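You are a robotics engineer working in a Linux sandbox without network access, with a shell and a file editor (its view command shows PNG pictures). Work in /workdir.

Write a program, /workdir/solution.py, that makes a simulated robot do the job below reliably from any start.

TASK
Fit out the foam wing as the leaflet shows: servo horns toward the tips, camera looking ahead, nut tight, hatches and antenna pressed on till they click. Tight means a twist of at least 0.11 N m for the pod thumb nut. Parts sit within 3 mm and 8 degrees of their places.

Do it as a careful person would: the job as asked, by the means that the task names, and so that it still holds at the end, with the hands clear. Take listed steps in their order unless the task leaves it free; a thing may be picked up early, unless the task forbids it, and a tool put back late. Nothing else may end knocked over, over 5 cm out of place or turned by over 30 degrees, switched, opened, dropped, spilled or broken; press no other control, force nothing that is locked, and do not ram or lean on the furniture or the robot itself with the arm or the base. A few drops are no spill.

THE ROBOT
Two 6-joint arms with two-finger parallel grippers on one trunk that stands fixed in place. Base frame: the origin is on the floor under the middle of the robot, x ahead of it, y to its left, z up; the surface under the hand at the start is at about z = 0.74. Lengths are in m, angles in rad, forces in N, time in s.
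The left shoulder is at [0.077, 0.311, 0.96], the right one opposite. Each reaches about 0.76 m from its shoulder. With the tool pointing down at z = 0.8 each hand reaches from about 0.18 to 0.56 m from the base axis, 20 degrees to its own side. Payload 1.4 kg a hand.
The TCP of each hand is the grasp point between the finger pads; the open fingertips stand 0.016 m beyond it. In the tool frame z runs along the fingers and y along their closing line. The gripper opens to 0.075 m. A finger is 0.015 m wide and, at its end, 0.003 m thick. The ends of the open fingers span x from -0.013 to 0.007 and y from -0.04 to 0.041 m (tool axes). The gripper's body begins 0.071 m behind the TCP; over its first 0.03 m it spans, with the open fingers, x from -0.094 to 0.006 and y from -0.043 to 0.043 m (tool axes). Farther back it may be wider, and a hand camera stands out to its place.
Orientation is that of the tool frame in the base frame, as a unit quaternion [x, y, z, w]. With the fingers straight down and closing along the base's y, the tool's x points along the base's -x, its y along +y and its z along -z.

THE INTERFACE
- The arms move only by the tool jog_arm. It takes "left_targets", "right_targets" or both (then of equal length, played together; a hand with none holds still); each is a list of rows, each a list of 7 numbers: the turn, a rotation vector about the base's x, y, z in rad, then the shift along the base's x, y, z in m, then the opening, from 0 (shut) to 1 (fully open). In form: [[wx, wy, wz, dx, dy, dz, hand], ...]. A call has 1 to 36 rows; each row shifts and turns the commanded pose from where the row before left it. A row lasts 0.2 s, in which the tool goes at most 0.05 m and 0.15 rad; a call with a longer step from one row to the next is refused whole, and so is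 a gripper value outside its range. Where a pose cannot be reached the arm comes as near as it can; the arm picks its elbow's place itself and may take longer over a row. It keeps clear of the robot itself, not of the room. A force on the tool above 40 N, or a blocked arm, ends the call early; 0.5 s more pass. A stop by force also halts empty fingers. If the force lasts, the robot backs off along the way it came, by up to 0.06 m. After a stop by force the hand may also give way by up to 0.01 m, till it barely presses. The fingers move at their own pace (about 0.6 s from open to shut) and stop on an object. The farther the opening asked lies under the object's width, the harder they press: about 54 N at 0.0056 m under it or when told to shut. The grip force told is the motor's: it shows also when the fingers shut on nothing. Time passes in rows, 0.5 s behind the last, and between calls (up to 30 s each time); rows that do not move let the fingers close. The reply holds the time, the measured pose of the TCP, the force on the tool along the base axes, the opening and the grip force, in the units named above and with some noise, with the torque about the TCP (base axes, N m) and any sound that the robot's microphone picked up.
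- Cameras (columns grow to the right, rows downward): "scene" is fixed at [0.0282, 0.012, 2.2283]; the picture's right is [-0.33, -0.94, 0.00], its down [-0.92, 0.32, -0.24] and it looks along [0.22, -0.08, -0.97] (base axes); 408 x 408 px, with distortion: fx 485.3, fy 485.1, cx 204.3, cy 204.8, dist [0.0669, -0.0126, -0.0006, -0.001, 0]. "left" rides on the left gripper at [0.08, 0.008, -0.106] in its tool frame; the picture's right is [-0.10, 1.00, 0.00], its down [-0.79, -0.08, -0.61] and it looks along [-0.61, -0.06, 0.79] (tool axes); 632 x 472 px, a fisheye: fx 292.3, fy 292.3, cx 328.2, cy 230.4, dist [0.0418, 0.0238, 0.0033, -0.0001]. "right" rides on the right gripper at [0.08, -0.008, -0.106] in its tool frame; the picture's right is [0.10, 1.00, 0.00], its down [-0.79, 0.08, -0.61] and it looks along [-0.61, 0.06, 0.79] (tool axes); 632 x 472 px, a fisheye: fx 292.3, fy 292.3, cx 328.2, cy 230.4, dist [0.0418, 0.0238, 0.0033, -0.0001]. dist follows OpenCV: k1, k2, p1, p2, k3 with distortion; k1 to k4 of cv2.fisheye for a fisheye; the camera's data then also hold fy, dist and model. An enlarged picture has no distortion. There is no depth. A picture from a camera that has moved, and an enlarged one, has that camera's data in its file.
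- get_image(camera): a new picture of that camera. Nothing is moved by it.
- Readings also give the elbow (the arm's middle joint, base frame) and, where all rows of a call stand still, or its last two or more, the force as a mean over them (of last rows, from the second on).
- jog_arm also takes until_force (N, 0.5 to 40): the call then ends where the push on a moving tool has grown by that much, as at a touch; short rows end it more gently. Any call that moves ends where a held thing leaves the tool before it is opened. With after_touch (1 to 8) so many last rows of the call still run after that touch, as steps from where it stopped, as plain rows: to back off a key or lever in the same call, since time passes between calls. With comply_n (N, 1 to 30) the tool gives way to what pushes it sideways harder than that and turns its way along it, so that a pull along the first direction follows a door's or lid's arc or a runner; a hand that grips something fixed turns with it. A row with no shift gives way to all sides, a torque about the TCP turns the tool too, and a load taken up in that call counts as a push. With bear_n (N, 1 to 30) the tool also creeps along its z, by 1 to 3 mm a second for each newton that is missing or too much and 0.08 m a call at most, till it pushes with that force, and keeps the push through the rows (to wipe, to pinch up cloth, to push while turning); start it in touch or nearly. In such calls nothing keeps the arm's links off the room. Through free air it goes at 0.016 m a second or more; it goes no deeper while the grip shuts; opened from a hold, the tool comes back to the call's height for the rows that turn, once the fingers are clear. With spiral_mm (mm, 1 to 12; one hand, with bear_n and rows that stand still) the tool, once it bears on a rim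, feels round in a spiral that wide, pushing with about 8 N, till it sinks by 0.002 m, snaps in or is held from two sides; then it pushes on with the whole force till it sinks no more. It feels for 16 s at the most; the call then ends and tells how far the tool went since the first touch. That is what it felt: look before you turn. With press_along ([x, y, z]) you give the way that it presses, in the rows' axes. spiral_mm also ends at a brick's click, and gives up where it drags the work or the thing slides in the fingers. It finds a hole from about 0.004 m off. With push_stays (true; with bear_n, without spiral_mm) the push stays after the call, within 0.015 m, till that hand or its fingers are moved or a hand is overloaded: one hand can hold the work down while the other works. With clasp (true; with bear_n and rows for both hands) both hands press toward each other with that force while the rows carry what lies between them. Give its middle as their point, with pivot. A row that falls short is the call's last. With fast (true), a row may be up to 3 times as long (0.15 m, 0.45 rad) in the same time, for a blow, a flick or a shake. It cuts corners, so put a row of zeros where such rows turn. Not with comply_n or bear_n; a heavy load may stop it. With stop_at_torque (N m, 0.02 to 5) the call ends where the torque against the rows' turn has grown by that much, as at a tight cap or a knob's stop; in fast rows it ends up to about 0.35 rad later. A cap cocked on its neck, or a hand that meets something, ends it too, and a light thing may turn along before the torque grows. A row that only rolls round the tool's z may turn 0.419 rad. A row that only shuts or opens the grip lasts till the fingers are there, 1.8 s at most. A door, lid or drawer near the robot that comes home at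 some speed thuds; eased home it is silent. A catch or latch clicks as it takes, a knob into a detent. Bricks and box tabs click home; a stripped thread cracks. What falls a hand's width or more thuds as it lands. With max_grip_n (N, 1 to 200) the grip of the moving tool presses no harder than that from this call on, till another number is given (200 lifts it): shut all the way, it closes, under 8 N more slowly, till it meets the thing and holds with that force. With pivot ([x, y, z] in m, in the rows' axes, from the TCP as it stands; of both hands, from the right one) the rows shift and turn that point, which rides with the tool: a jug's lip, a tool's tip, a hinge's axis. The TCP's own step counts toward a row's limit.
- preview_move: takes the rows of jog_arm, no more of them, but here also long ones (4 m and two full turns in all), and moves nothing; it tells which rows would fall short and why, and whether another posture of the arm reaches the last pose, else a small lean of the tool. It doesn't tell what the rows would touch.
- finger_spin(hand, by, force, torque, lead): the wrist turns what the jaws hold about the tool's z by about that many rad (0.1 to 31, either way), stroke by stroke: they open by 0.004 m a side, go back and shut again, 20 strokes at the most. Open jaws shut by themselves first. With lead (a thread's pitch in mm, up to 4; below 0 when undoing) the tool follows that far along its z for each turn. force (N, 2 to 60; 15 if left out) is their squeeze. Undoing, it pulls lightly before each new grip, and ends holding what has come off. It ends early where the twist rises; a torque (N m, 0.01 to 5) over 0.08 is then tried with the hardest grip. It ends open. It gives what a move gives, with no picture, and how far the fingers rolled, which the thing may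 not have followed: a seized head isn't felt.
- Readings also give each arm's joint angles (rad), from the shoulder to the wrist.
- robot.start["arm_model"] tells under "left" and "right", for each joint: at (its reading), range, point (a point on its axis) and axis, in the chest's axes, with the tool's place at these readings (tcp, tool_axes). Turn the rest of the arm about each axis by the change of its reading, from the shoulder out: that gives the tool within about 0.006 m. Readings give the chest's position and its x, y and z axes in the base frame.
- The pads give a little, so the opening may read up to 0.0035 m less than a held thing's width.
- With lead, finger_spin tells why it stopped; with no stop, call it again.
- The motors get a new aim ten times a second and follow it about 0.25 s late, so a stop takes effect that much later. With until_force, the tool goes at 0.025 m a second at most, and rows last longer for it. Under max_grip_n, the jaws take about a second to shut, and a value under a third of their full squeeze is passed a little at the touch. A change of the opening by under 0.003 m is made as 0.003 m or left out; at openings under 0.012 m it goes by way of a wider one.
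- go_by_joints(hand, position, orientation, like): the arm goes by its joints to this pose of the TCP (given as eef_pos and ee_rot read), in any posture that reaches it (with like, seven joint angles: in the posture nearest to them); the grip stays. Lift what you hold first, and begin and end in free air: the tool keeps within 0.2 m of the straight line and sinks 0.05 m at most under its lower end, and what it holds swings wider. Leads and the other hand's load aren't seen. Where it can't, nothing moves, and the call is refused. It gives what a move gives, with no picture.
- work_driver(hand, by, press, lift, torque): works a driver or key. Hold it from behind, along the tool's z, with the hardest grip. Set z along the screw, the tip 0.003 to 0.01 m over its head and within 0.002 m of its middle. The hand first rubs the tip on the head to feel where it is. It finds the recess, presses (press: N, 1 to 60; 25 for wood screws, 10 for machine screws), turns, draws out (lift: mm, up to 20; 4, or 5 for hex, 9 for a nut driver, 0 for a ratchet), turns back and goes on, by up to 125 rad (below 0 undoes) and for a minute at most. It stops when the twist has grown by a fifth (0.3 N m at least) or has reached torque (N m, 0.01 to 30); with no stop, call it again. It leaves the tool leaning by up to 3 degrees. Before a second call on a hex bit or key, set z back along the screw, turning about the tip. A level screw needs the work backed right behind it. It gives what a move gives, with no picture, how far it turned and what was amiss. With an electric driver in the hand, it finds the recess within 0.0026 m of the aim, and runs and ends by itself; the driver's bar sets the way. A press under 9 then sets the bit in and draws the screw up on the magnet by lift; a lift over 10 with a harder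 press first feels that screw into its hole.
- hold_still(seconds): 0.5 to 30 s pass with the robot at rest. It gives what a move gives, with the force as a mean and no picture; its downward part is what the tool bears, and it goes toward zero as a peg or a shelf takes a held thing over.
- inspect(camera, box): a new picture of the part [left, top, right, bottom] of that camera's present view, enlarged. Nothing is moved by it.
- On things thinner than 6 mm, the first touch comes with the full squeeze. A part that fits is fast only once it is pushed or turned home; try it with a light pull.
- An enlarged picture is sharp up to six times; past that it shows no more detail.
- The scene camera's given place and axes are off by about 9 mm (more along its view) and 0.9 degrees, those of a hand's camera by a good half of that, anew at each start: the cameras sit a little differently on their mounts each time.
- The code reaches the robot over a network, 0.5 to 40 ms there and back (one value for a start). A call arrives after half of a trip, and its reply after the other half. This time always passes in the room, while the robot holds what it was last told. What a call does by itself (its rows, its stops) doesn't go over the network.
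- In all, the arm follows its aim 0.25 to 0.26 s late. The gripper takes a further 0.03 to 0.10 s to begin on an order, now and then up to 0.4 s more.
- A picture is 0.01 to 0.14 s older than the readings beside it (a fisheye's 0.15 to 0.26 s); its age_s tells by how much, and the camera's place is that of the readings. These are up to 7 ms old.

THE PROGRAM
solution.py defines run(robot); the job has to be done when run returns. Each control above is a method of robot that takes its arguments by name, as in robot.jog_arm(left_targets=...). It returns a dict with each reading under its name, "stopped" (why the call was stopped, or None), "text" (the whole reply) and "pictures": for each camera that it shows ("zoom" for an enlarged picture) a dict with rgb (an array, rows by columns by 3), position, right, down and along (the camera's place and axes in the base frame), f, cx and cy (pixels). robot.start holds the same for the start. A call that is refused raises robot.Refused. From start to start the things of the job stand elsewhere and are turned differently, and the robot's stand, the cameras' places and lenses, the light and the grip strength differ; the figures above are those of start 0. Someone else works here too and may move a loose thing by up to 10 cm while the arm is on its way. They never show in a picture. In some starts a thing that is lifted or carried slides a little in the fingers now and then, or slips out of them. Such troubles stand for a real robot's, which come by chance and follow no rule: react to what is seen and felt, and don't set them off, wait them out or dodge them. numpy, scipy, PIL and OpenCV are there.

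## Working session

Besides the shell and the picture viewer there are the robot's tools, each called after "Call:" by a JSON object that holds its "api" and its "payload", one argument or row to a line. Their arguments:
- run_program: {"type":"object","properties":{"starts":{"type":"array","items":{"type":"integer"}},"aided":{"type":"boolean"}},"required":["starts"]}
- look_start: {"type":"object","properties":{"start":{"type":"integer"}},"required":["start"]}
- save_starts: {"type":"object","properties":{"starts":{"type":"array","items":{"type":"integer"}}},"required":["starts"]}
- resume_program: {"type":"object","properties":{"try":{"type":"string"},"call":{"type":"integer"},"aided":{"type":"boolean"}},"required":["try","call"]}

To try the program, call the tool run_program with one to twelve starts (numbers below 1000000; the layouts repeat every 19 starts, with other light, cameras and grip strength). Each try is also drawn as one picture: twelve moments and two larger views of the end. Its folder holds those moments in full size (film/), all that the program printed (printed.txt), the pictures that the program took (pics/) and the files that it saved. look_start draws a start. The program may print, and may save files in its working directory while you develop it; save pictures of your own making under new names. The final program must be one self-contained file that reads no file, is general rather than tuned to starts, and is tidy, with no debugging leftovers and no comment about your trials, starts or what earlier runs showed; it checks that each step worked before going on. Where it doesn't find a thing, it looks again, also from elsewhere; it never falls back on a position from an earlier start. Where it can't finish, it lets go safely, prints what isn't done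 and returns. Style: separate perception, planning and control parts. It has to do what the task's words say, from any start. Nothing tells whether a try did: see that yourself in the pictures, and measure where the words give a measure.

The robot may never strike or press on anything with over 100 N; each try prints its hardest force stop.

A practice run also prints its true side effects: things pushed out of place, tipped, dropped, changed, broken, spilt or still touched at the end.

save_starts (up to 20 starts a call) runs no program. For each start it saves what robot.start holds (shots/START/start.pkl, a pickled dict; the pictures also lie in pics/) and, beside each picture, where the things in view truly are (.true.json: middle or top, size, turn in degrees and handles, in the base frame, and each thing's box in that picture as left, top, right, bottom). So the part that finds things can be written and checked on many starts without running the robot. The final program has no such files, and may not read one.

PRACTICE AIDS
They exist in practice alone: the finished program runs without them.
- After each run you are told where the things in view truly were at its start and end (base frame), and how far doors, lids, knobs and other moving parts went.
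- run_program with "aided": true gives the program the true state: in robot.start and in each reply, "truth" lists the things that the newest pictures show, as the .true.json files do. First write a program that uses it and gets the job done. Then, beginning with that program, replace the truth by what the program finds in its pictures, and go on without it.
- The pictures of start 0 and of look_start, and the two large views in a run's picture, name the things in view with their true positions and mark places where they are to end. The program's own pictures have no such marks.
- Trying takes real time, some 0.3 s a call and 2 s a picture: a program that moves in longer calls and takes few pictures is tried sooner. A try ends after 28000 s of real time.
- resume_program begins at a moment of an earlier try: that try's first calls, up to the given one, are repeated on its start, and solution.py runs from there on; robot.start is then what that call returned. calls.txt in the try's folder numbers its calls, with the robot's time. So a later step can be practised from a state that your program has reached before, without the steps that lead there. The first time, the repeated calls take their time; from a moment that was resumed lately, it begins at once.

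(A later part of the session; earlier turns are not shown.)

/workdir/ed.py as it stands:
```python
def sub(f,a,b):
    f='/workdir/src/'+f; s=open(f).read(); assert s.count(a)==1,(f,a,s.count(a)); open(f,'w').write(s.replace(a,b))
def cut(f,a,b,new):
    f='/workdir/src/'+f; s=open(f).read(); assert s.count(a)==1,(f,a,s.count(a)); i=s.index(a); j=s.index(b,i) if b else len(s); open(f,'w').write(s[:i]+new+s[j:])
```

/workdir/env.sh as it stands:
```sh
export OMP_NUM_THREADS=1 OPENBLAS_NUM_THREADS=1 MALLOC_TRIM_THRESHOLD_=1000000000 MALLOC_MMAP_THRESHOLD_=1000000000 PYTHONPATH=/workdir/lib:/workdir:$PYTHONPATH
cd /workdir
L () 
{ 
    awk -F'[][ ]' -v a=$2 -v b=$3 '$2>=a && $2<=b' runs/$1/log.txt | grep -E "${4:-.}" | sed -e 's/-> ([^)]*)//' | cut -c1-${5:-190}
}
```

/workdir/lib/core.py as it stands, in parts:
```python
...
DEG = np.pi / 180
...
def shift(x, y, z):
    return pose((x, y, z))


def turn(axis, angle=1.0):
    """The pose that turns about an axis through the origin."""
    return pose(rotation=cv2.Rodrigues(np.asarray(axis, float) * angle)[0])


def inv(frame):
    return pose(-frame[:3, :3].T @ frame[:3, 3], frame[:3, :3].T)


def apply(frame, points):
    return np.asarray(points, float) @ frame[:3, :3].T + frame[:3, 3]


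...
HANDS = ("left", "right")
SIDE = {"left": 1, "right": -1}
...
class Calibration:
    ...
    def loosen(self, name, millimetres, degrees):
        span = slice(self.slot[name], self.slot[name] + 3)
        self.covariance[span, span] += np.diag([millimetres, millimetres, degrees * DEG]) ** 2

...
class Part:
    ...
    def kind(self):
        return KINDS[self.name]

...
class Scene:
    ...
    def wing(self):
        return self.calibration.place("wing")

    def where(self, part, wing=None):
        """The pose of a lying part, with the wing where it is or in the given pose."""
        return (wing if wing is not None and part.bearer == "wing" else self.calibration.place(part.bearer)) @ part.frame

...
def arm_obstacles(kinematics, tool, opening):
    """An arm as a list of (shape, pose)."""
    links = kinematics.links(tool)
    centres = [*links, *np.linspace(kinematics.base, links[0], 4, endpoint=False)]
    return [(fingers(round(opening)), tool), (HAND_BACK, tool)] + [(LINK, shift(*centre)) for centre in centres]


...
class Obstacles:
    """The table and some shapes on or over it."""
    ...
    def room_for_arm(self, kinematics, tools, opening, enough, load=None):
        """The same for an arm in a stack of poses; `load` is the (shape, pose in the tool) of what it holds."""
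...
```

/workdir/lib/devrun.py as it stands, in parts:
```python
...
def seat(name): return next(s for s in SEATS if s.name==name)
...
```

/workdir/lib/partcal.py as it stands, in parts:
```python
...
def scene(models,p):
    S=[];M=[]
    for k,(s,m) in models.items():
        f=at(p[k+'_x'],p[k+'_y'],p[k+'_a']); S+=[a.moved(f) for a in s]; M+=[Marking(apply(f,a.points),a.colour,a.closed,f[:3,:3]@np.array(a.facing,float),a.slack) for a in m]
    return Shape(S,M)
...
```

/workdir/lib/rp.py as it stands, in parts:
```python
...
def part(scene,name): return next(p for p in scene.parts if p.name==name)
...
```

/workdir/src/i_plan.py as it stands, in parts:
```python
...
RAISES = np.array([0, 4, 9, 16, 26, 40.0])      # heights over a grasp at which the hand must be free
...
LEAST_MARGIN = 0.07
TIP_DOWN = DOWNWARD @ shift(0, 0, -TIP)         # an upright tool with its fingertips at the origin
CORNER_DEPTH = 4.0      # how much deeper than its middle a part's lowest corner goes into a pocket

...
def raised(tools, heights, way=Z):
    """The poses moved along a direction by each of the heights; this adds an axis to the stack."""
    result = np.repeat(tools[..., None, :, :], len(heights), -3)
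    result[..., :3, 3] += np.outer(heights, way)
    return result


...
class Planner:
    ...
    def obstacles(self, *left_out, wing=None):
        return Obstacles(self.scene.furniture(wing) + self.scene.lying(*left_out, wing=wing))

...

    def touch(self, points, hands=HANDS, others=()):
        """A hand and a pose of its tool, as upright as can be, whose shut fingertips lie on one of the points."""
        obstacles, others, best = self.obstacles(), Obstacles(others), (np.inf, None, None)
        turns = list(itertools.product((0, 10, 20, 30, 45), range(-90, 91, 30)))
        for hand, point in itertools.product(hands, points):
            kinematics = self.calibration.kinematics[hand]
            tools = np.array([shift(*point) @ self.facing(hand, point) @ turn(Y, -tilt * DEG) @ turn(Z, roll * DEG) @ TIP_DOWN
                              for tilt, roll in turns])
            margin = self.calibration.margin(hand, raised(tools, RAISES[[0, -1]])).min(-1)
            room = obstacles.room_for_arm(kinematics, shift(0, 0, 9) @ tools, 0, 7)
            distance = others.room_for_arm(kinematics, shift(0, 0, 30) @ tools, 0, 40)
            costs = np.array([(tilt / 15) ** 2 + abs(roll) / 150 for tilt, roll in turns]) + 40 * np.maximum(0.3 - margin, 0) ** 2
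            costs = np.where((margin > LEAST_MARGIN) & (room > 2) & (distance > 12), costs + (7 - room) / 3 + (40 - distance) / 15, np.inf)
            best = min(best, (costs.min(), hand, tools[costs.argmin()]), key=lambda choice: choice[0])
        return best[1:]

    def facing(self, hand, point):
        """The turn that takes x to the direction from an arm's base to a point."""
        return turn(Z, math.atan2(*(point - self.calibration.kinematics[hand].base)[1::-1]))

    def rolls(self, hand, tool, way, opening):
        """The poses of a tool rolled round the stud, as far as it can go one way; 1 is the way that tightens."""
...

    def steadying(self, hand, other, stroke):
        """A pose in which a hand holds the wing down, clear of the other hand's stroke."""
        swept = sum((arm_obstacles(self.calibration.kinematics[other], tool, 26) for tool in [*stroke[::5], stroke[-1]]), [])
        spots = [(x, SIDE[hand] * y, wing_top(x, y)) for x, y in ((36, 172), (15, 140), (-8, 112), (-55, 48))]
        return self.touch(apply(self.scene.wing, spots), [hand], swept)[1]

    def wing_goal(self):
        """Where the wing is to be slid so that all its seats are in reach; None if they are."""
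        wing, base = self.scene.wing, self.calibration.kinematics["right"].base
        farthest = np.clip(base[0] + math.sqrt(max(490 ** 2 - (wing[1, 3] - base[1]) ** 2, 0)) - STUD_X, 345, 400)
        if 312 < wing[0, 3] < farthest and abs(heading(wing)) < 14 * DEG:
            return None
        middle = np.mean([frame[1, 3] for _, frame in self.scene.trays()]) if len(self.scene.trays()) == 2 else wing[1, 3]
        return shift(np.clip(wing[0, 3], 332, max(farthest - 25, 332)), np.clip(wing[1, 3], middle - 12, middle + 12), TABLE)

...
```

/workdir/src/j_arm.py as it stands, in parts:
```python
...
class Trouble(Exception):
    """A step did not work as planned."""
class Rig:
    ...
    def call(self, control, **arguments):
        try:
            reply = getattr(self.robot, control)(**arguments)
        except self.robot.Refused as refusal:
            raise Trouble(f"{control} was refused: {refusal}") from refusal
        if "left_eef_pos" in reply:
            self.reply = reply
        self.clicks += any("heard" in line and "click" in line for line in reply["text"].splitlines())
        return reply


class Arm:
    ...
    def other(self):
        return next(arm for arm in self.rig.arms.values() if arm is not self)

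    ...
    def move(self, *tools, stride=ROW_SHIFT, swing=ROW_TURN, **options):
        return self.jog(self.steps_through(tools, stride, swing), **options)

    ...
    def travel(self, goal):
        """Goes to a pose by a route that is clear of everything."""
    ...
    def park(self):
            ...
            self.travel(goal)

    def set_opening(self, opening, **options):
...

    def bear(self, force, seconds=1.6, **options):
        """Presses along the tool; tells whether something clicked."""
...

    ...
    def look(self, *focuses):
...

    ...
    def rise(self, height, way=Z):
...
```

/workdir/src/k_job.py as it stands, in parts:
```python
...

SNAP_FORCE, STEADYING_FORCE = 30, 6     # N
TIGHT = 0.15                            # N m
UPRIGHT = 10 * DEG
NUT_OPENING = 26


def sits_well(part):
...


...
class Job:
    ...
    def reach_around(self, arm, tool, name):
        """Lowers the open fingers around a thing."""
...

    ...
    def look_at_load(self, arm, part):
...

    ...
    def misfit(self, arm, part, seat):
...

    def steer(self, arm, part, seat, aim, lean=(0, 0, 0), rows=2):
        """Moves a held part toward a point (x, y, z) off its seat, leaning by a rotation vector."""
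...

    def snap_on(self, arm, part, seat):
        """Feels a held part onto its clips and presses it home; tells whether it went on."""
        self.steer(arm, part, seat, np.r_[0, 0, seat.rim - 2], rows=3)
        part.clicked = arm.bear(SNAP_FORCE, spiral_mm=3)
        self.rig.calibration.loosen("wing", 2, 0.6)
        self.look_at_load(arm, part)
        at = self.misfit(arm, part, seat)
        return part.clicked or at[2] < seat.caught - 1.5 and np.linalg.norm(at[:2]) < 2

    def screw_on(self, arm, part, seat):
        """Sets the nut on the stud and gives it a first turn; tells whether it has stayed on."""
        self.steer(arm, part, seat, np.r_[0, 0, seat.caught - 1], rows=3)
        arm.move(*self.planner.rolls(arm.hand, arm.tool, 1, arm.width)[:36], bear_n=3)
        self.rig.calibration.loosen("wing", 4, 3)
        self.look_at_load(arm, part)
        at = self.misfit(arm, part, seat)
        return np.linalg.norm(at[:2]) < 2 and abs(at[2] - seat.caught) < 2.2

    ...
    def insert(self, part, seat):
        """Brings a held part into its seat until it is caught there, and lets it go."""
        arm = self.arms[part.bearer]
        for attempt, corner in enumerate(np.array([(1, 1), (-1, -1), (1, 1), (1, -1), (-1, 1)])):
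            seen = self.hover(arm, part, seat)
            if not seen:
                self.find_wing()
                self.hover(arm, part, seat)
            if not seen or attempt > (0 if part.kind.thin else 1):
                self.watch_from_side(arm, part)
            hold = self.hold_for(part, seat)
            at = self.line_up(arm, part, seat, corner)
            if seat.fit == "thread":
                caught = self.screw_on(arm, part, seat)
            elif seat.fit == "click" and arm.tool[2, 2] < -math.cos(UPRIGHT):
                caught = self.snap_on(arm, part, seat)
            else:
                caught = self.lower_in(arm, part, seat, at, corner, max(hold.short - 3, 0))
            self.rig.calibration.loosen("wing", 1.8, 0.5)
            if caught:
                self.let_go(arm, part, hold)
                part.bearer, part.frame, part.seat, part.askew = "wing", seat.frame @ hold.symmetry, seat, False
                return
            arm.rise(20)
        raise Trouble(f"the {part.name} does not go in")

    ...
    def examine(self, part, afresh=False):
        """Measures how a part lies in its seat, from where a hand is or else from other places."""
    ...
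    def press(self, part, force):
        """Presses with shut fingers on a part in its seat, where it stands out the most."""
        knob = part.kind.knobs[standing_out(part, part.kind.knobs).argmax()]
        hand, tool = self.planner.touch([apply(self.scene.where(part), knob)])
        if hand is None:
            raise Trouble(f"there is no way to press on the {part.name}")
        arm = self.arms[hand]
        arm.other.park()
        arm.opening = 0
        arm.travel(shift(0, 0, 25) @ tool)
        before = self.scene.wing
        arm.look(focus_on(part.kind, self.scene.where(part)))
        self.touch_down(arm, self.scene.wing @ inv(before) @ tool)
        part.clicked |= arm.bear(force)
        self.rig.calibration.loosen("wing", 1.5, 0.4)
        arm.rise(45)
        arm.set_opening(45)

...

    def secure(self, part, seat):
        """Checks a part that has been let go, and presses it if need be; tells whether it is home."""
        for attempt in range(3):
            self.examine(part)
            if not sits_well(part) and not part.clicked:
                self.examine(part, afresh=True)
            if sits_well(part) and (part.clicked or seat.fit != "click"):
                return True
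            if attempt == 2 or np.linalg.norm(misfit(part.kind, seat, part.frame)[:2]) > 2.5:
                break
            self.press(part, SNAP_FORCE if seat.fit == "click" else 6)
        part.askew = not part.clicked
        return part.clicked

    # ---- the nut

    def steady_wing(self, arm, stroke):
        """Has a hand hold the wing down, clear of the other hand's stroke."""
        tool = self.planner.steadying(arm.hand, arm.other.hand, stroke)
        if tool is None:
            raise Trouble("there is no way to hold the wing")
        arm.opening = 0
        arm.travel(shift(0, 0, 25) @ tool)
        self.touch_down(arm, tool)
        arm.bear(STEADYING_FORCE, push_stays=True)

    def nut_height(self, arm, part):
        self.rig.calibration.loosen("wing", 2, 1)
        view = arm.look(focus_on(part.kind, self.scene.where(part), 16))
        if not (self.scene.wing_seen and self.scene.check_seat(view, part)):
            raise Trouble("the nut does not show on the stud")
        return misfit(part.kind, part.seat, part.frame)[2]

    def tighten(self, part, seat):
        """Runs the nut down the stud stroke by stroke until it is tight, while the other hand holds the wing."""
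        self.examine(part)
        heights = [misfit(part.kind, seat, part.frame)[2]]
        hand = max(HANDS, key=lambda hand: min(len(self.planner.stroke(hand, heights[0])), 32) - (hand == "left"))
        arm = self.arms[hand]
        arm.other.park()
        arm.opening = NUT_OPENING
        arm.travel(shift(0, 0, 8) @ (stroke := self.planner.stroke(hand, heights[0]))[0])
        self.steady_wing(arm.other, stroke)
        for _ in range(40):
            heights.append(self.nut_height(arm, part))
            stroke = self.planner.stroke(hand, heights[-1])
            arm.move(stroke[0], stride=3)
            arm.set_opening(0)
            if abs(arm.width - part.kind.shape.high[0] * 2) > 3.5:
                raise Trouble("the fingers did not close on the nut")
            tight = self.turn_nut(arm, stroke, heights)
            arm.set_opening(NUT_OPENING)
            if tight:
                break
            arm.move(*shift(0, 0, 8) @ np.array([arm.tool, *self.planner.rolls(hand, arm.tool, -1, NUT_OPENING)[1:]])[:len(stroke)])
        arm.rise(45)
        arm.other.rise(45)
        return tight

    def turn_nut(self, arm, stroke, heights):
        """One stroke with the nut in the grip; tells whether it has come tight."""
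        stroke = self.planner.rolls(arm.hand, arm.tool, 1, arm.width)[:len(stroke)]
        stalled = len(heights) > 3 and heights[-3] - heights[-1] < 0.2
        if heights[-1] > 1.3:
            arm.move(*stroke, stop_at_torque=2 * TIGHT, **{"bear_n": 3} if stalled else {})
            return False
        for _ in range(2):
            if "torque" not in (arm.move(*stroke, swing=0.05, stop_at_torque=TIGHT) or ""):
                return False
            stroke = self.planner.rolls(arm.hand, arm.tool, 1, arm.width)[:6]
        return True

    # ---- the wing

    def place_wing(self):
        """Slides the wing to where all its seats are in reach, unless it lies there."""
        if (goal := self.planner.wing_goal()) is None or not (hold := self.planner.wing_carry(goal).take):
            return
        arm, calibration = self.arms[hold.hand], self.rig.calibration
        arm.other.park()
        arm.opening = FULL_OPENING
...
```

```bash
cd /workdir; cat src/c_catalogue.py
```

```text
# ======================================================================================
# Catalogue: the wing, the trays, the fingers and the parts
# ======================================================================================
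# The wing's frame has x toward the tail, y to the robot's left and z up from the table.
# A part's frame lies under its middle, with the axes that it has when it is fitted.

TABLE = 740.0
TRAY_FLOOR, RIM = 4.0, 10.0
DECK = 27.0             # top of the fuselage
FUSELAGE_WIDTH = 63.6
STUD_X = 108.0
TIP = 16.0              # the fingertips lie this far beyond the TCP
FULL_OPENING = 75.0


def wing_top(x, y):
    """Height of the wing panel's upper surface."""
    span = np.abs(y)
    leading, trailing = -101.42 + 0.5775 * span, 95.9 + 0.1912 * span
    s = np.clip((x - leading) / (trailing - leading), 1e-4, 1.05)
    section = 0.2969 * s ** 0.5 - 0.126 * s - 0.3516 * s ** 2 + 0.2843 * s ** 3 - 0.1015 * s ** 4
    return 2.8 + 10 * (25.16 - 0.0629 * span) * section


def draped(corners, pieces, closed=False):
    """A line between the corners, laid on the wing panel."""
    corners = np.array(corners + corners[:1] if closed else corners, float)
    steps = np.arange((len(corners) - 1) * pieces + (not closed)) / pieces
    x, y = (np.interp(steps, np.arange(len(corners)), column) for column in corners.T)
    return np.c_[x, y, wing_top(x, y)]


def leading_edge(y):
    return -102.17 + 0.5882 * y


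def hinge_line(y):
    return 57.43 + 0.2664 * y


def trailing_edge(y):
    return 94.94 + 0.1913 * y


def make_wing():
    def panel_pocket(x, y, a, b):
        return Marking(draped([(x - a, y - b), (x + a, y - b), (x + a, y + b), (x - a, y + b)], 3, True), "hollow")

    markings = [Marking(rectangle(x - a, x + a, -b, b, DECK), "hollow") for x, a, b in
                ((-123.2, 9.5, 10.5), (-61.1, 35.4, 17.4), (-7, 7.5, 14.5), (46.9, 13.4, 18.4), (75.1, 8, 18.5))]
    markings += [Marking([(23, -27, DECK), (23, 27, DECK)], "hollow", False),
                 Marking([(17, 27, DECK), (17, -27, DECK)], "hollow", False),
                 panel_pocket(-11, -72, 14.5, 14.5), panel_pocket(-11, 72, 12.5, 12.5)]
    half = [panel_pocket(63, 122, 12, 12.5),
            Marking(draped([(23, 36), (23, 110.5), (17, 110.5), (17, 36)], 4), "hollow", False),
            Marking(draped([(leading_edge(160) + 12, 160), (hinge_line(160) - 2, 160)], 8), "orange", False),
            Marking(draped([(hinge_line(186) - 2, 186), (leading_edge(186) + 12, 186)], 8), "orange", False),
            Marking(draped([(hinge_line(194), 194), (hinge_line(52), 52), (trailing_edge(52) - 2, 52)], 6),
                    "orange", False),
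            Marking([(trailing_edge(y), y, 3.4) for y in (54, 219)], "orange", False),
            Marking(draped([(trailing_edge(220) - 1, 220), (hinge_line(220) + 1, 220)], 2), "orange", False),
            Marking(rectangle(48.6, 110, 199.3, 204.7, 21.8), "hollow", slack=0.3)]
    markings += half + [Marking(mirrored(m.points), m.colour, m.closed, slack=m.slack) for m in half]
    side = [(-137, 11.6, 0), (-102.9, 27.8, 0), (100.1, 27.8, 0), (141, 17, 0)]
    solids = [Solid([np.vstack([side, mirrored(side)]) + z * Z for z in (4, DECK - 4)], "foam", 4, creases=False)]
    for sign in (1, -1):
        solids.append(Solid([[(leading_edge(y) + 8.27 + a, sign * y, 3.8 + b) for a, b in ((0, 0), (6, 1), (6, -0.5))]
                             for y in (36, 218)], "foam", 7.07, creases=False))
    solids += [box(44.2, 114.2, y - 6.1, y + 6.1, 0, 21.8, "black", 1.2, creases=False) for y in (202, -202)]
    solids += [lathe([(2, DECK), (2, DECK + 3.4), (1, DECK + 4.9)], "black", x, y, 10, creases=False)
               for x in (-98.5, 4.5, 32.5, 85.5) for y in (-21.4, 21.4)]

    def unreliable(place, way, solid):
        return (((solid == 0) & (np.abs(place[:, 0]) < 98))
                | ((solid == 1) | (solid == 2)) & ((np.abs(place[:, 2] - 3.8) > 1e-6) | (np.abs(way[:, 1]) < 0.5))
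                | ((solid == 3) | (solid == 4)) & (place[:, 2] < 19)
                | (solid > 4) & (place[:, 2] < DECK + 0.01))

    return Shape(solids, markings, 2.5).without(unreliable)


def make_wing_body():
    """The wing as a plain obstacle, without its pockets."""
    solids = list(WING.solids[:1] + WING.solids[3:]) + [
        lathe([(2.3, DECK), (2.3, 37)], "foam", STUD_X, sides=6), lathe([(2, DECK), (2, 33.3)], "foam", 125, sides=6)]
    for sign in (1, -1):
        rings = []
        for y in (0, 220):
            x = leading_edge(y) + np.array([0.005, 0.04, 0.12, 0.21, 0.3, 0.42, 0.6, 0.8, 1]) * (197 - 0.397 * y)
            rings.append([(x[0], sign * y, 0), *np.c_[x, np.full(9, sign * y), wing_top(x, y)], (x[-1], sign * y, 0)])
        solids.append(Solid(rings, "foam"))
    return Shape(solids, spacing=50)


# Per section of a finger: z, its back edge's x, and the y of its inner and outer faces from the pad.
FINGER_SECTIONS = [(16, -3.6, 0, 1.5), (14.5, -6.3, 0, 2.7), (5, -14.9, 0, 4.4), (-5, -22.8, 0, 6.1),
                   (-14, -31.5, 0.75, 8), (-30, -48.4, 2.3, 15), (-45, -69.9, 4.9, 21.1), (-57, -87.9, 5.7, 25.3),
                   (-66, -90, 5.7, 25.3)]


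@functools.lru_cache(maxsize=64)
def fingers(opening):
    """Both fingers in the tool's frame, with the rail that they run on."""
    solids = []
    for sign in (1, -1):
        rings = [rectangle(back, 4 if z == TIP else 5.6, sign * (opening / 2 + inner), sign * (opening / 2 + outer), z)
                 for z, back, inner, outer in FINGER_SECTIONS]
        solids += [Solid(pair, "black", creases=False) for pair in zip(rings, rings[1:])]
    solids.append(box(-94, 7, -60, 60, -101, -64, "black", outline=False))
    return Shape(solids, spacing=2.0).without(
        lambda place, way, _: (np.abs(way[:, 2]) < 1e-3) & (place[:, 2] < TIP) | (place[:, 2] < -45))


def decal(x0, x1, y0, y1, z, colour):
    return box(x0, x1, y0, y1, z - 0.5, z + 0.05, colour, outline=False)


def make_servo():
    horn = Solid([rectangle(-3.4, 3.4, -7.3, -4.8, 13), rectangle(-1.9, 1.9, -7.3, -4.8, 25)], "white", outline=False)
    return Shape([block(23, 24, 0, 12.1, "blue", 1.1), decal(-7, 7, 0, 9.1, 12.1, "yellow"),
                  lathe([(4, 12), (4, 13.3)], "white", 0, -6, 10, outline=False), horn],
                 [Marking(rectangle(-7.1, 7.1, 0, 9.15, 12.1), "yellow")])


def make_transmitter():
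    ribs = [box(-12, 12, y - 0.75, y + 0.75, 10, 12.5, "purple", outline=False) for y in (-11.5, -8.3, 8.3, 11.5)]
    return Shape([block(28, 28, 0, 10, "purple", 1), lathe([(5.3, 10), (5.3, 14)], "gold", sides=6, outline=False),
                  lathe([(3, 14), (3, 20.6), (2.15, 22)], "gold", sides=14)] + ribs)


def make_camera():
    lens = shift(-4.7, 0, 16.3) @ turn(Y, -75.6 * DEG)
    return Shape([block(18, 20, 0, 8.2, "teal", 0.8), box(-4.7, 9, -9.45, 9.45, 8.2, 24.9, "black", 1),
                  box(-3.8, 8.7, 9.5, 11.5, 9.4, 22, "teal", 0.8), box(-3.8, 8.7, -11.5, -9.5, 9.4, 22, "teal", 0.8),
                  lathe([(6.7, -1), (6.7, 6.8)], "black", sides=16, creases=False).moved(lens),
                  lathe([(8, 6.8), (8, 11.6)], "black", sides=16, creases=False).moved(lens)])


def make_pod():
    """The origin lies in the hole for the stud."""
    shaft = shift(0, 0, 18.8) @ turn(Y, 90 * DEG)
    return Shape([Solid([octagon(-10.9, 35.8, 15, 2.6, z) for z in (0, 3.5)], "crimson"),
                  box(28.3, 33, -10.9, 10.9, 2.5, 29.8, "crimson", 1),
                  lathe([(9.4, 34), (9.4, 45.4)], "gold").moved(shaft),
                  box(47.5, 52, -50, 50, 15, 22.6, "black", outline=False)],
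                 [Marking(circle(x, 0, 3.5, 2.45, 10)[::-1], "crimson") for x in (0, 17)])


def make_nut():
    return Shape([lathe([(8.85, 3), (8.85, 12)], "teal"), lathe([(6.5, 0), (6.5, 3)], "teal", sides=14, creases=False),
                  lathe([(2.2, 11), (2.2, 12.05)], "black", sides=8, outline=False)],
                 [Marking(circle(0, 0, 12, 2.25, 10), "hollow")], 1.2)


def make_fin():
    """The origin lies under the middle of the root."""
    outline = [(-29.8, 0), (29.8, 0), (29.8, 21), (44.2, 78), (16.8, 78), (-29.8, 20.8)]
    stripe = [(2.1, 2, 60), (8.7, 2, 68.1), (41.7, 2, 68.1), (39.6, 2, 60)]
    return Shape([Solid([[(x, y, z) for x, z in outline] for y in (-2, 2)], "orange"),
                  Solid([[(x, y, z) for x, _, z in stripe] for y in (-2.05, 2.05)], "black", outline=False)],
                 [Marking(stripe, "black", facing=Y), Marking(mirrored(stripe), "black", facing=-Y)], 2.0)


def make_hatch(length, height, colour):
    rings = [octagon(inset - length / 2, length / 2 - inset, 27 - inset, 2.3, z)
             for inset, z in ((0, 0), (0, height - 4.9), (5, height))]
    return Shape([Solid(rings, colour)], spacing=2.0)


def make_antenna():
    return Shape([lathe([(6, 0), (6, 9.8)], "gold", sides=16), lathe([(5.7, 9.8), (5.7, 18), (4.3, 19.8)], "black", sides=16),
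                  lathe([(2.5, 19.8), (2.5, 26.6)], "black", sides=12, creases=False),
                  lathe([(3, 26.6), (8.8, 30.7), (8.8, 42.5), (7, 45)], "white", sides=16)])


def make_tray():
    """The floor and the four walls, with the edges of the rim and of the label."""
    def rim(inset):
        corner = [(150 - inset, 84.2), (147.4 - 0.7 * inset, 90.4 - 0.7 * inset), (141.2, 93 - inset)]
        side = [(x, y, RIM) for x, y in corner] + [(-x, y, RIM) for x, y in corner[::-1]]
        return np.vstack([side, mirrored(side)])

    walls = [box(-150, 150, y, y + 3, 0, RIM, "tray", outline=False) for y in (-93, 90)]
    walls += [box(x, x + 3, -93, 93, 0, RIM, "tray", outline=False) for x in (-150, 147)]
    return Shape(walls + [block(300, 186, 0, TRAY_FLOOR, "tray", outline=False)],
                 [Marking(rim(0), "tray", slack=0.2), Marking(rim(2.9), "hollow", slack=0.2),
                  Marking(rectangle(-141.8, -132.5, -48.2, 48.2, TRAY_FLOOR), "white")], 4.0)


def make_tray_body(holders):
    return Shape(TRAY.solids + [box(x - a, x + a, y - b, y + b, 0, top, "tray") for x, y, a, b, top in holders], spacing=50)


def make_leaflet():
    """The origin lies in the middle of the card's foot, with x toward its back."""
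    return Shape([Solid([[(0, y, 0), (150, y, 0), (150, y, 275), (125, y, 275)] for y in (-225, 225)], "white")], spacing=50)


@dataclass
class Grip:
    """Two opposite faces to hold a part by, given by the box between them."""
    axis: int               # the fingers close along this axis of the part
    low: tuple
    high: tuple


class Kind:
    """A kind of part.  It is the same after a turn of 360 / `turns` degrees about z, and also upside
    down if it is reversible.  `lettering` gives the half sizes of the print on its top.  A thin part
    shows only its edge to the camera of the hand that holds it.  `knobs` are the points to press it on."""

    def __init__(self, shape, colour, turns, grips, lettering=None, reversible=False, thin=False, tray="left", knobs=None):
        self.shape, self.colour, self.turns, self.grips = shape, colour, turns, grips
        self.lettering, self.thin, self.tray = lettering, thin, tray
        self.knobs = np.array(knobs or [(0, 0, shape.high[2])], float)
        self.symmetries = [turn(Z, 2 * np.pi * step / turns) for step in range(turns)]
        if reversible:
            self.symmetries += [shift(0, 0, shape.high[2]) @ turn(Y, np.pi) @ other for other in self.symmetries]
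        square = abs(2 * shape.high[0] - shape.high[2]) < 2
        self.lookalikes = [shift(*shape.middle) @ turn(Y, angle * DEG) @ shift(*-shape.middle)
                           for angle in range(0, 360 if lettering else 1, 90 if square else 180)]
        coloured = np.vstack([solid.corners for solid in shape.solids if solid.colour == colour])
        self.spot, self.spot_size = (coloured.min(0) + coloured.max(0)) / 2, np.sort(np.ptp(coloured, axis=0) + 2)
        hull = ConvexHull(shape.corners).equations
        volumes = [np.prod(np.ptp(solid.corners, axis=0) + 2 * solid.radius) for solid in shape.solids]
        self.centre = np.average([solid.corners.mean(0) for solid in shape.solids], 0, volumes)
        heights = -(hull @ np.r_[self.centre, 1])
        self.rests = [-Z]       # the directions of the part that can point down
        for down in (X, -X, Y, -Y, Z):
            for _ in range(8):
                face = (heights / np.maximum(hull[:, :3] @ down, 1e-9)).argmin()
                down = hull[face, :3]
            if heights[face] < 3 * heights.min() and all(
                    symmetry[:3, :3] @ down @ rest < 0.9 for rest in self.rests for symmetry in self.symmetries):
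                self.rests.append(down)

    def resting(self, down, angle, x, y, floor):
        """The pose with `down` pointing down, turned by an angle, and with its coloured spot above (x, y)."""
        axis = np.cross(down, -Z)
        frame = turn(Z, angle) @ turn(unit(axis) if axis @ axis > 1e-9 else Y, math.acos(np.clip(-down[2], -1, 1)))
        spot = apply(frame, self.spot)
        return shift(x - spot[0], y - spot[1], floor - apply(frame, self.shape.corners)[:, 2].min()) @ frame


def box_grips(length, width, height, inset):
    """The pairs of faces of a block, with edges rounded by `inset`, that fit between the fingers."""
    low, high = np.array([-length / 2, -width / 2, 0]), np.array([length / 2, width / 2, height])
    return [Grip(axis, low + inset * (1 - way), high - inset * (1 - way)) for axis, way in enumerate(np.eye(3))
            if (high - low)[axis] < FULL_OPENING - 9]


def plain_kind(length, width, height, colour, radius, lettering):
    return Kind(Shape([block(length, width, 0, height, colour, radius)]), colour, 2,
                box_grips(length, width, height, radius), lettering)


WING = make_wing()
WING_BODY = make_wing_body()
TRAY = make_tray()
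TRAY_LABEL = Shape([box(-143, -131, -50, 50, 0, TRAY_FLOOR, "white")], spacing=50)
LEAFLET = make_leaflet()
SHELF = Shape([box(-200, 160, -425, 425, 843, 895, "black")], spacing=1000)      # the robot's own, in the base frame
KINDS = {
    "spar": Kind(Shape([block(5, 220, 0, 12, "black", 0.8)], spacing=2.5), "black", 2,
                 [Grip(0, (-2.5, -10, 0.8), (2.5, 10, 11.2)), Grip(2, (-1.7, -10, 0), (1.7, 10, 12))],
                 reversible=True, thin=True, tray="right", knobs=[(0, y, 12) for y in (0, -50, 50)]),
    "servo": Kind(make_servo(), "blue", 1, box_grips(23, 24, 12.1, 1), knobs=[(0, 6, 12.1)]),
    "battery": plain_kind(70, 34, 24, "yellow", 2.5, (22, 3.5)),
    "autopilot": plain_kind(26, 36, 16, "green", 0.9, (4.5, 11)),
    "receiver": plain_kind(14, 28, 15, "white", 0.8, (3, 5)),
    "motor driver": plain_kind(15, 36, 15, "red", 3.1, (2, 11)),
    "transmitter": Kind(make_transmitter(), "purple", 4, box_grips(28, 28, 10, 1), knobs=[(x, 0, 10) for x in (-10.5, 10.5)]),
    "satellite": Kind(Shape([block(24, 24, 0, 13, "black", 1), block(18.1, 18.1, 12, 17, "tan", 0.4)]), "black", 4,
                      box_grips(24, 24, 13, 1)),
    "pod": Kind(make_pod(), "crimson", 1, [Grip(1, (29, -10.9, 4), (32.5, 10.9, 29))],
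                knobs=[(7, y, 3.5) for y in (-10, 10)]),
    "nut": Kind(make_nut(), "teal", 24, [Grip(1, (-1, -8.85, 3), (1, 8.85, 12)), Grip(2, (-5, -5, 0), (5, 5, 12))], tray="right"),
    "tail hatch": Kind(make_hatch(64, 16, "black"), "black", 2, [Grip(1, (-29, -27, 0), (29, 27, 11))], tray="right"),
    "nose hatch": Kind(make_hatch(114, 19, "orange"), "orange", 2, [Grip(1, (-54, -27, 0), (54, 27, 14))], tray="right"),
    "antenna": Kind(make_antenna(), "gold", 24, [Grip(1, (-1, -8.8, 31), (1, 8.8, 42.5)), Grip(2, (-4, -4, 0), (4, 4, 45))],
                    tray="right"),
    "camera": Kind(make_camera(), "teal", 1, [Grip(1, (-3, -11.5, 10), (8, 11.5, 21.2))], knobs=[(2, 0, 24.9)]),
    "fin": Kind(make_fin(), "orange", 1, [Grip(1, (18, -2, 46), (36, 2, 77)), Grip(0, (-29.8, -2, 0), (29.8, 2, 21))],
                thin=True, knobs=[(21, 0, 78)]),
}


@dataclass
class Tray:
    name: str
    body: Shape
    holders: list       # the kinds of part that it has holders for, each with its pose in the tray


TRAYS = {
    "left": Tray("gear tray", make_tray_body([(19.7, -61.9, 23, 5, 16), (101.7, -61.9, 23, 5, 16), (81.9, 20.1, 2, 2, 12)]),
                 [("fin", shift(19.7, -61.9, TRAY_FLOOR)), ("fin", shift(101.7, -61.9, TRAY_FLOOR)),
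                  ("pod", shift(81.9, 20.1, TRAY_FLOOR))]),
    "right": Tray("hatch tray", make_tray_body([(-82, 67.9, 10, 5.5, 12), (98, 67.9, 10, 5.5, 12), (35, -59, 2.5, 2.5, 12)]),
                  [("spar", shift(8, 67.9, TRAY_FLOOR) @ turn(Z, np.pi / 2))]),
}


@dataclass(eq=False)
class Seat:
    """A part's place in the wing.  Coming down, the part first touches at the height `rim` over its
    place; it may be let go anywhere below the height `caught`.  `rise` tells how much higher a
    pocket's rim is on its +x and its +y side than opposite.  `leans` limits, in degrees, how far the
    tool may lean toward its camera's side."""
    name: str
    kind: str
    frame: np.ndarray
    rim: float
    caught: float
    fit: str
    rise: tuple = (0, 0)
    leans: tuple = (-90, 90)


def deck_pocket(name, kind, x, floor):
    return Seat(name, kind, shift(x, 0, floor), DECK - floor, min(DECK - floor - 0.5, 9), "pocket")


def panel_pocket(name, kind, x, y, floor, angle=0.0):
    half = KINDS[kind].shape.high[:2]
    rims = np.array([[wing_top(*(x, y) + side * half * way) for side in (1, -1)] for way in np.eye(2)]) - floor
    return Seat(name, kind, shift(x, y, floor) @ turn(Z, angle), rims.mean(), rims.min() - 0.5, "pocket", rims[:, 0] - rims[:, 1])


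SEATS = [
    Seat("spar", "spar", shift(20, 0, 10), DECK - 10, 13.5, "slot"),
    panel_pocket("left servo", "servo", 63, 122, 6, np.pi),
    panel_pocket("right servo", "servo", 63, -122, 6),
    deck_pocket("battery", "battery", -61.1, 12),
    deck_pocket("autopilot", "autopilot", 46.9, 19),
    deck_pocket("radio receiver", "receiver", -7, 19),
    deck_pocket("motor driver", "motor driver", 75.1, 19),
    panel_pocket("video transmitter", "transmitter", -11, -72, 13),
    panel_pocket("satellite receiver", "satellite", -11, 72, 13),
    Seat("motor pod", "pod", shift(STUD_X, 0, DECK), 10, 3, "stud"),
    Seat("thumb nut", "nut", shift(STUD_X, 0, DECK + 3.5), 6.5, 4, "thread", leans=(10, 35)),
    Seat("tail hatch", "tail hatch", shift(59, 0, DECK), 5, 3.5, "click"),
    Seat("nose hatch", "nose hatch", shift(-47, 0, DECK), 5, 3.5, "click"),
    Seat("antenna", "antenna", shift(-11, -72, 27), 8, 5, "click", leans=(-8, 8)),
    deck_pocket("camera", "camera", -123.2, 19),
    Seat("right fin", "fin", shift(79.2, -202, 6), 15.8, 11, "slot"),
    Seat("left fin", "fin", shift(79.2, 202, 6), 15.8, 11, "slot"),
]
NUT_SEAT = next(seat for seat in SEATS if seat.fit == "thread")
```

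```bash
cd /workdir; source env.sh
cat > e1.py <<'E'
from ed import *
sub('j_arm.py','''any("heard" in line and "click" in line for line in reply["text"].splitlines())''','''any("heard" in line and ("click" in line or "snap" in line) for line in reply["text"].splitlines())''')
cut('i_plan.py','    def touch(self, points','    def facing(','''    def best_pose(self, hand, tools, costs, opening, lift, others=()):
        """The (cost, pose) of the best among some poses of a tool that is to be free from `lift` over them."""
        kinematics = self.calibration.kinematics[hand]
        margin = self.calibration.margin(hand, raised(tools, RAISES[[0, -1]])).min(-1)
        room = self.obstacles().room_for_arm(kinematics, shift(0, 0, lift) @ tools, opening, 7)
        distance = Obstacles(others).room_for_arm(kinematics, shift(0, 0, 30) @ tools, opening, 40)
        costs = costs + 40 * np.maximum(0.3 - margin, 0) ** 2 + (7 - room) / 3 + (40 - distance) / 15
        costs = np.where((margin > LEAST_MARGIN) & (room > 2) & (distance > 12), costs, np.inf)
        return costs.min(), tools[costs.argmin()]

    def touch(self, point):
        """A hand and a pose of its tool, as upright as can be, whose shut fingertips lie on a point."""
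        turns, choices = list(itertools.product((0, 10, 20, 30, 45), range(-90, 91, 30))), []
        costs = np.array([(tilt / 15) ** 2 + abs(roll) / 150 for tilt, roll in turns])
        for hand in HANDS:
            tools = [shift(*point) @ self.facing(hand, point) @ turn(Y, -tilt * DEG) @ turn(Z, roll * DEG) @ TIP_DOWN for tilt, roll in turns]
            choices.append((*self.best_pose(hand, np.array(tools), costs, 0, 9), hand))
        cost, tool, hand = min(choices, key=lambda choice: choice[0])
        return (hand, tool) if cost < np.inf else (None, None)

''')
cut('i_plan.py','    def steadying(','    def wing_goal(','''    def steadying(self, hand, other, stroke):
        """A pose in which a hand holds the wing by a fin's socket, clear of the other hand's stroke; or None."""
        swept = sum((arm_obstacles(self.calibration.kinematics[other], tool, NUT_OPENING) for tool in [*stroke[::5], stroke[-1]]), [])
        ways = list(itertools.product((54, 79, 104), range(-60, 61, 15), (0, np.pi)))
        tools = [self.scene.wing @ shift(x, SIDE[hand] * 202, 16) @ turn(Y, lean * DEG) @ turn(Z, flip) @ TIP_DOWN for x, lean, flip in ways]
        costs = np.array([(lean / 45) ** 2 + abs(x - 79) / 50 for x, lean, _ in ways])
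        cost, tool = self.best_pose(hand, np.array(tools), costs, SOCKET_OPENING, 2, swept)
        return tool if cost < np.inf else None

''')
sub('i_plan.py','CORNER_DEPTH = 4.0 ','NUT_OPENING, SOCKET_OPENING = 26, 28\nCORNER_DEPTH = 4.0 ')
sub('k_job.py','''SNAP_FORCE, STEADYING_FORCE = 30, 6     # N
TIGHT = 0.15                            # N m
UPRIGHT = 10 * DEG
NUT_OPENING = 26
''','''SNAP_FORCE = 30     # N
TIGHT = 0.15        # N m
UPRIGHT = 10 * DEG
''')
sub('k_job.py','self.planner.touch([apply(self.scene.where(part), knob)])','self.planner.touch(apply(self.scene.where(part), knob))')
cut('k_job.py','    def snap_on(','    def screw_on(','''    def snap_on(self, arm, part, seat, feeling):
        """Presses a held part home, if need be after feeling for its clips; tells whether it went on."""
        self.steer(arm, part, seat, np.r_[0, 0, seat.rim - 2], rows=3)
        part.clicked = feeling and arm.bear(SNAP_FORCE, spiral_mm=3) or arm.bear(SNAP_FORCE)
        self.rig.calibration.loosen("wing", 2, 0.6)
        if part.clicked:
            return True
        self.look_at_load(arm, part)
        at = self.misfit(arm, part, seat)
        return at[2] < seat.caught - 1.5 and np.linalg.norm(at[:2]) < 2

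''')
sub('k_job.py','caught = self.snap_on(arm, part, seat)','caught = self.snap_on(arm, part, seat, attempt > 1)')
cut('k_job.py','    def secure(','    # ---- the nut','''    def secure(self, part, seat):
        """Checks a part that has been let go, and presses it if need be; tells whether it is home."""
        for attempt in range(3):
            self.examine(part)
            if not sits_well(part) and not part.clicked:
                self.examine(part, afresh=True)
            if part.clicked or sits_well(part) and seat.fit != "click":
                return True
            if attempt == 2 or np.linalg.norm(misfit(part.kind, seat, part.frame)[:2]) > 2.5:
                break
            self.press(part, SNAP_FORCE if seat.fit == "click" else 6)
        part.askew = not sits_well(part)
        return not part.askew

''')
cut('k_job.py','    def steady_wing(','    def nut_height(','''    def steady_wing(self, arm, stroke):
        """Has a hand hold the wing, clear of the other hand's stroke."""
        tool = self.planner.steadying(arm.hand, arm.other.hand, stroke)
        if tool is None:
            raise Trouble("there is no way to hold the wing")
        arm.opening, before = SOCKET_OPENING, self.scene.wing
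        arm.travel(shift(0, 0, 35) @ tool)
        arm.look()
        self.reach_around(arm, self.scene.wing @ inv(before) @ tool, "wing")
        arm.set_opening(0)
        if arm.width < 6:
            raise Trouble("the fingers did not close on the wing")

''')
cut('k_job.py','    def tighten(','    # ---- the wing','''    def tighten(self, part, seat):
        """Runs the nut down the stud stroke by stroke until it is tight, while the other hand holds the wing."""
        self.examine(part)
        heights = [misfit(part.kind, seat, part.frame)[2]]
        hand = max(HANDS, key=lambda hand: min(len(self.planner.stroke(hand, heights[0])), 32) - (hand == "left"))
        arm = self.arms[hand]
        arm.other.park()
        arm.opening = NUT_OPENING
        arm.travel(shift(0, 0, 8) @ (stroke := self.planner.stroke(hand, heights[0]))[0])
        self.steady_wing(arm.other, stroke)
        for _ in range(40):
            heights.append(self.nut_height(arm, part))
            stroke = self.planner.stroke(hand, heights[-1])
            arm.move(stroke[0], stride=4)
            arm.set_opening(0)
            if abs(arm.width - part.kind.shape.high[0] * 2) > 3.5:
                raise Trouble("the fingers did not close on the nut")
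            tight = self.turn_nut(arm, stroke, heights)
            arm.set_opening(NUT_OPENING)
            if tight:
                break
            back = [arm.tool, *self.planner.rolls(hand, arm.tool, -1, NUT_OPENING)[1:len(stroke)]]
            arm.move(*shift(0, 0, 8) @ np.array(back), swing=0.35, stride=8, fast=True)
        arm.other.set_opening(SOCKET_OPENING)
        arm.rise(45)
        arm.other.rise(45)
        return tight

    def turn_nut(self, arm, stroke, heights):
        """One stroke with the nut in the grip; tells whether it has come tight."""
        stroke = self.planner.rolls(arm.hand, arm.tool, 1, arm.width)[:len(stroke)]
        stalled = len(heights) > 3 and heights[-3] - heights[-1] < 0.2
        if heights[-1] > 1.0:
            arm.move(*stroke, stop_at_torque=2 * TIGHT, **{"bear_n": 3} if stalled else {"swing": 0.25, "fast": True})
            return False
        for _ in range(2):
            if "torque" not in (arm.move(*stroke, swing=0.05, stop_at_torque=TIGHT) or ""):
                return False
            stroke = self.planner.rolls(arm.hand, arm.tool, 1, arm.width)[:6]
        return True

''')
E
python3 e1.py && python3 build.py && cat dev_sol.sh
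```

```text
#!/bin/bash
# dev_sol.sh 'python slice/expr of SEATS' cap
cat > /workdir/solution.py <<EOT
import sys,os; sys.path[:0]=['/workdir/lib','/workdir']; os.environ['OMP_NUM_THREADS']=os.environ['OPENBLAS_NUM_THREADS']='1'
from devrun import *
@guarded
def run(robot):
    ST['cap']=${2:-3600}; job=Job(Rig(robot)); ST['job']=job; job.survey()
    bad=[s.name for s in $1 if not job.fit(s)]
    checkpoint(job,'end'); job.recover()
    for a in job.arms.values(): a.park()
    print('NOT DONE',bad)
EOT
```

```bash
cd /workdir; source env.sh; sed -i "s|^from devrun import \*|from devrun import *\nSTART=int(os.getcwd().split('start')[-1])|" dev_sol.sh; ./dev_sol.sh '[SEATS[i] for i in {0:(9,10,11),13:(9,10,11),8:(15,16,14),15:(15,16,14)}.get(START,(7,12,13,14))]' 1100; cat solution.py | head -8
```

```text
import sys,os; sys.path[:0]=['/workdir/lib','/workdir']; os.environ['OMP_NUM_THREADS']=os.environ['OPENBLAS_NUM_THREADS']='1'
from devrun import *
START=int(os.getcwd().split('start')[-1])
@guarded
def run(robot):
    ST['cap']=1100; job=Job(Rig(robot)); ST['job']=job; job.survey()
    bad=[s.name for s in [SEATS[i] for i in {0:(9,10,11),13:(9,10,11),8:(15,16,14),15:(15,16,14)}.get(START,(7,12,13,14))] if not job.fit(s)]
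    checkpoint(job,'end'); job.recover()
```

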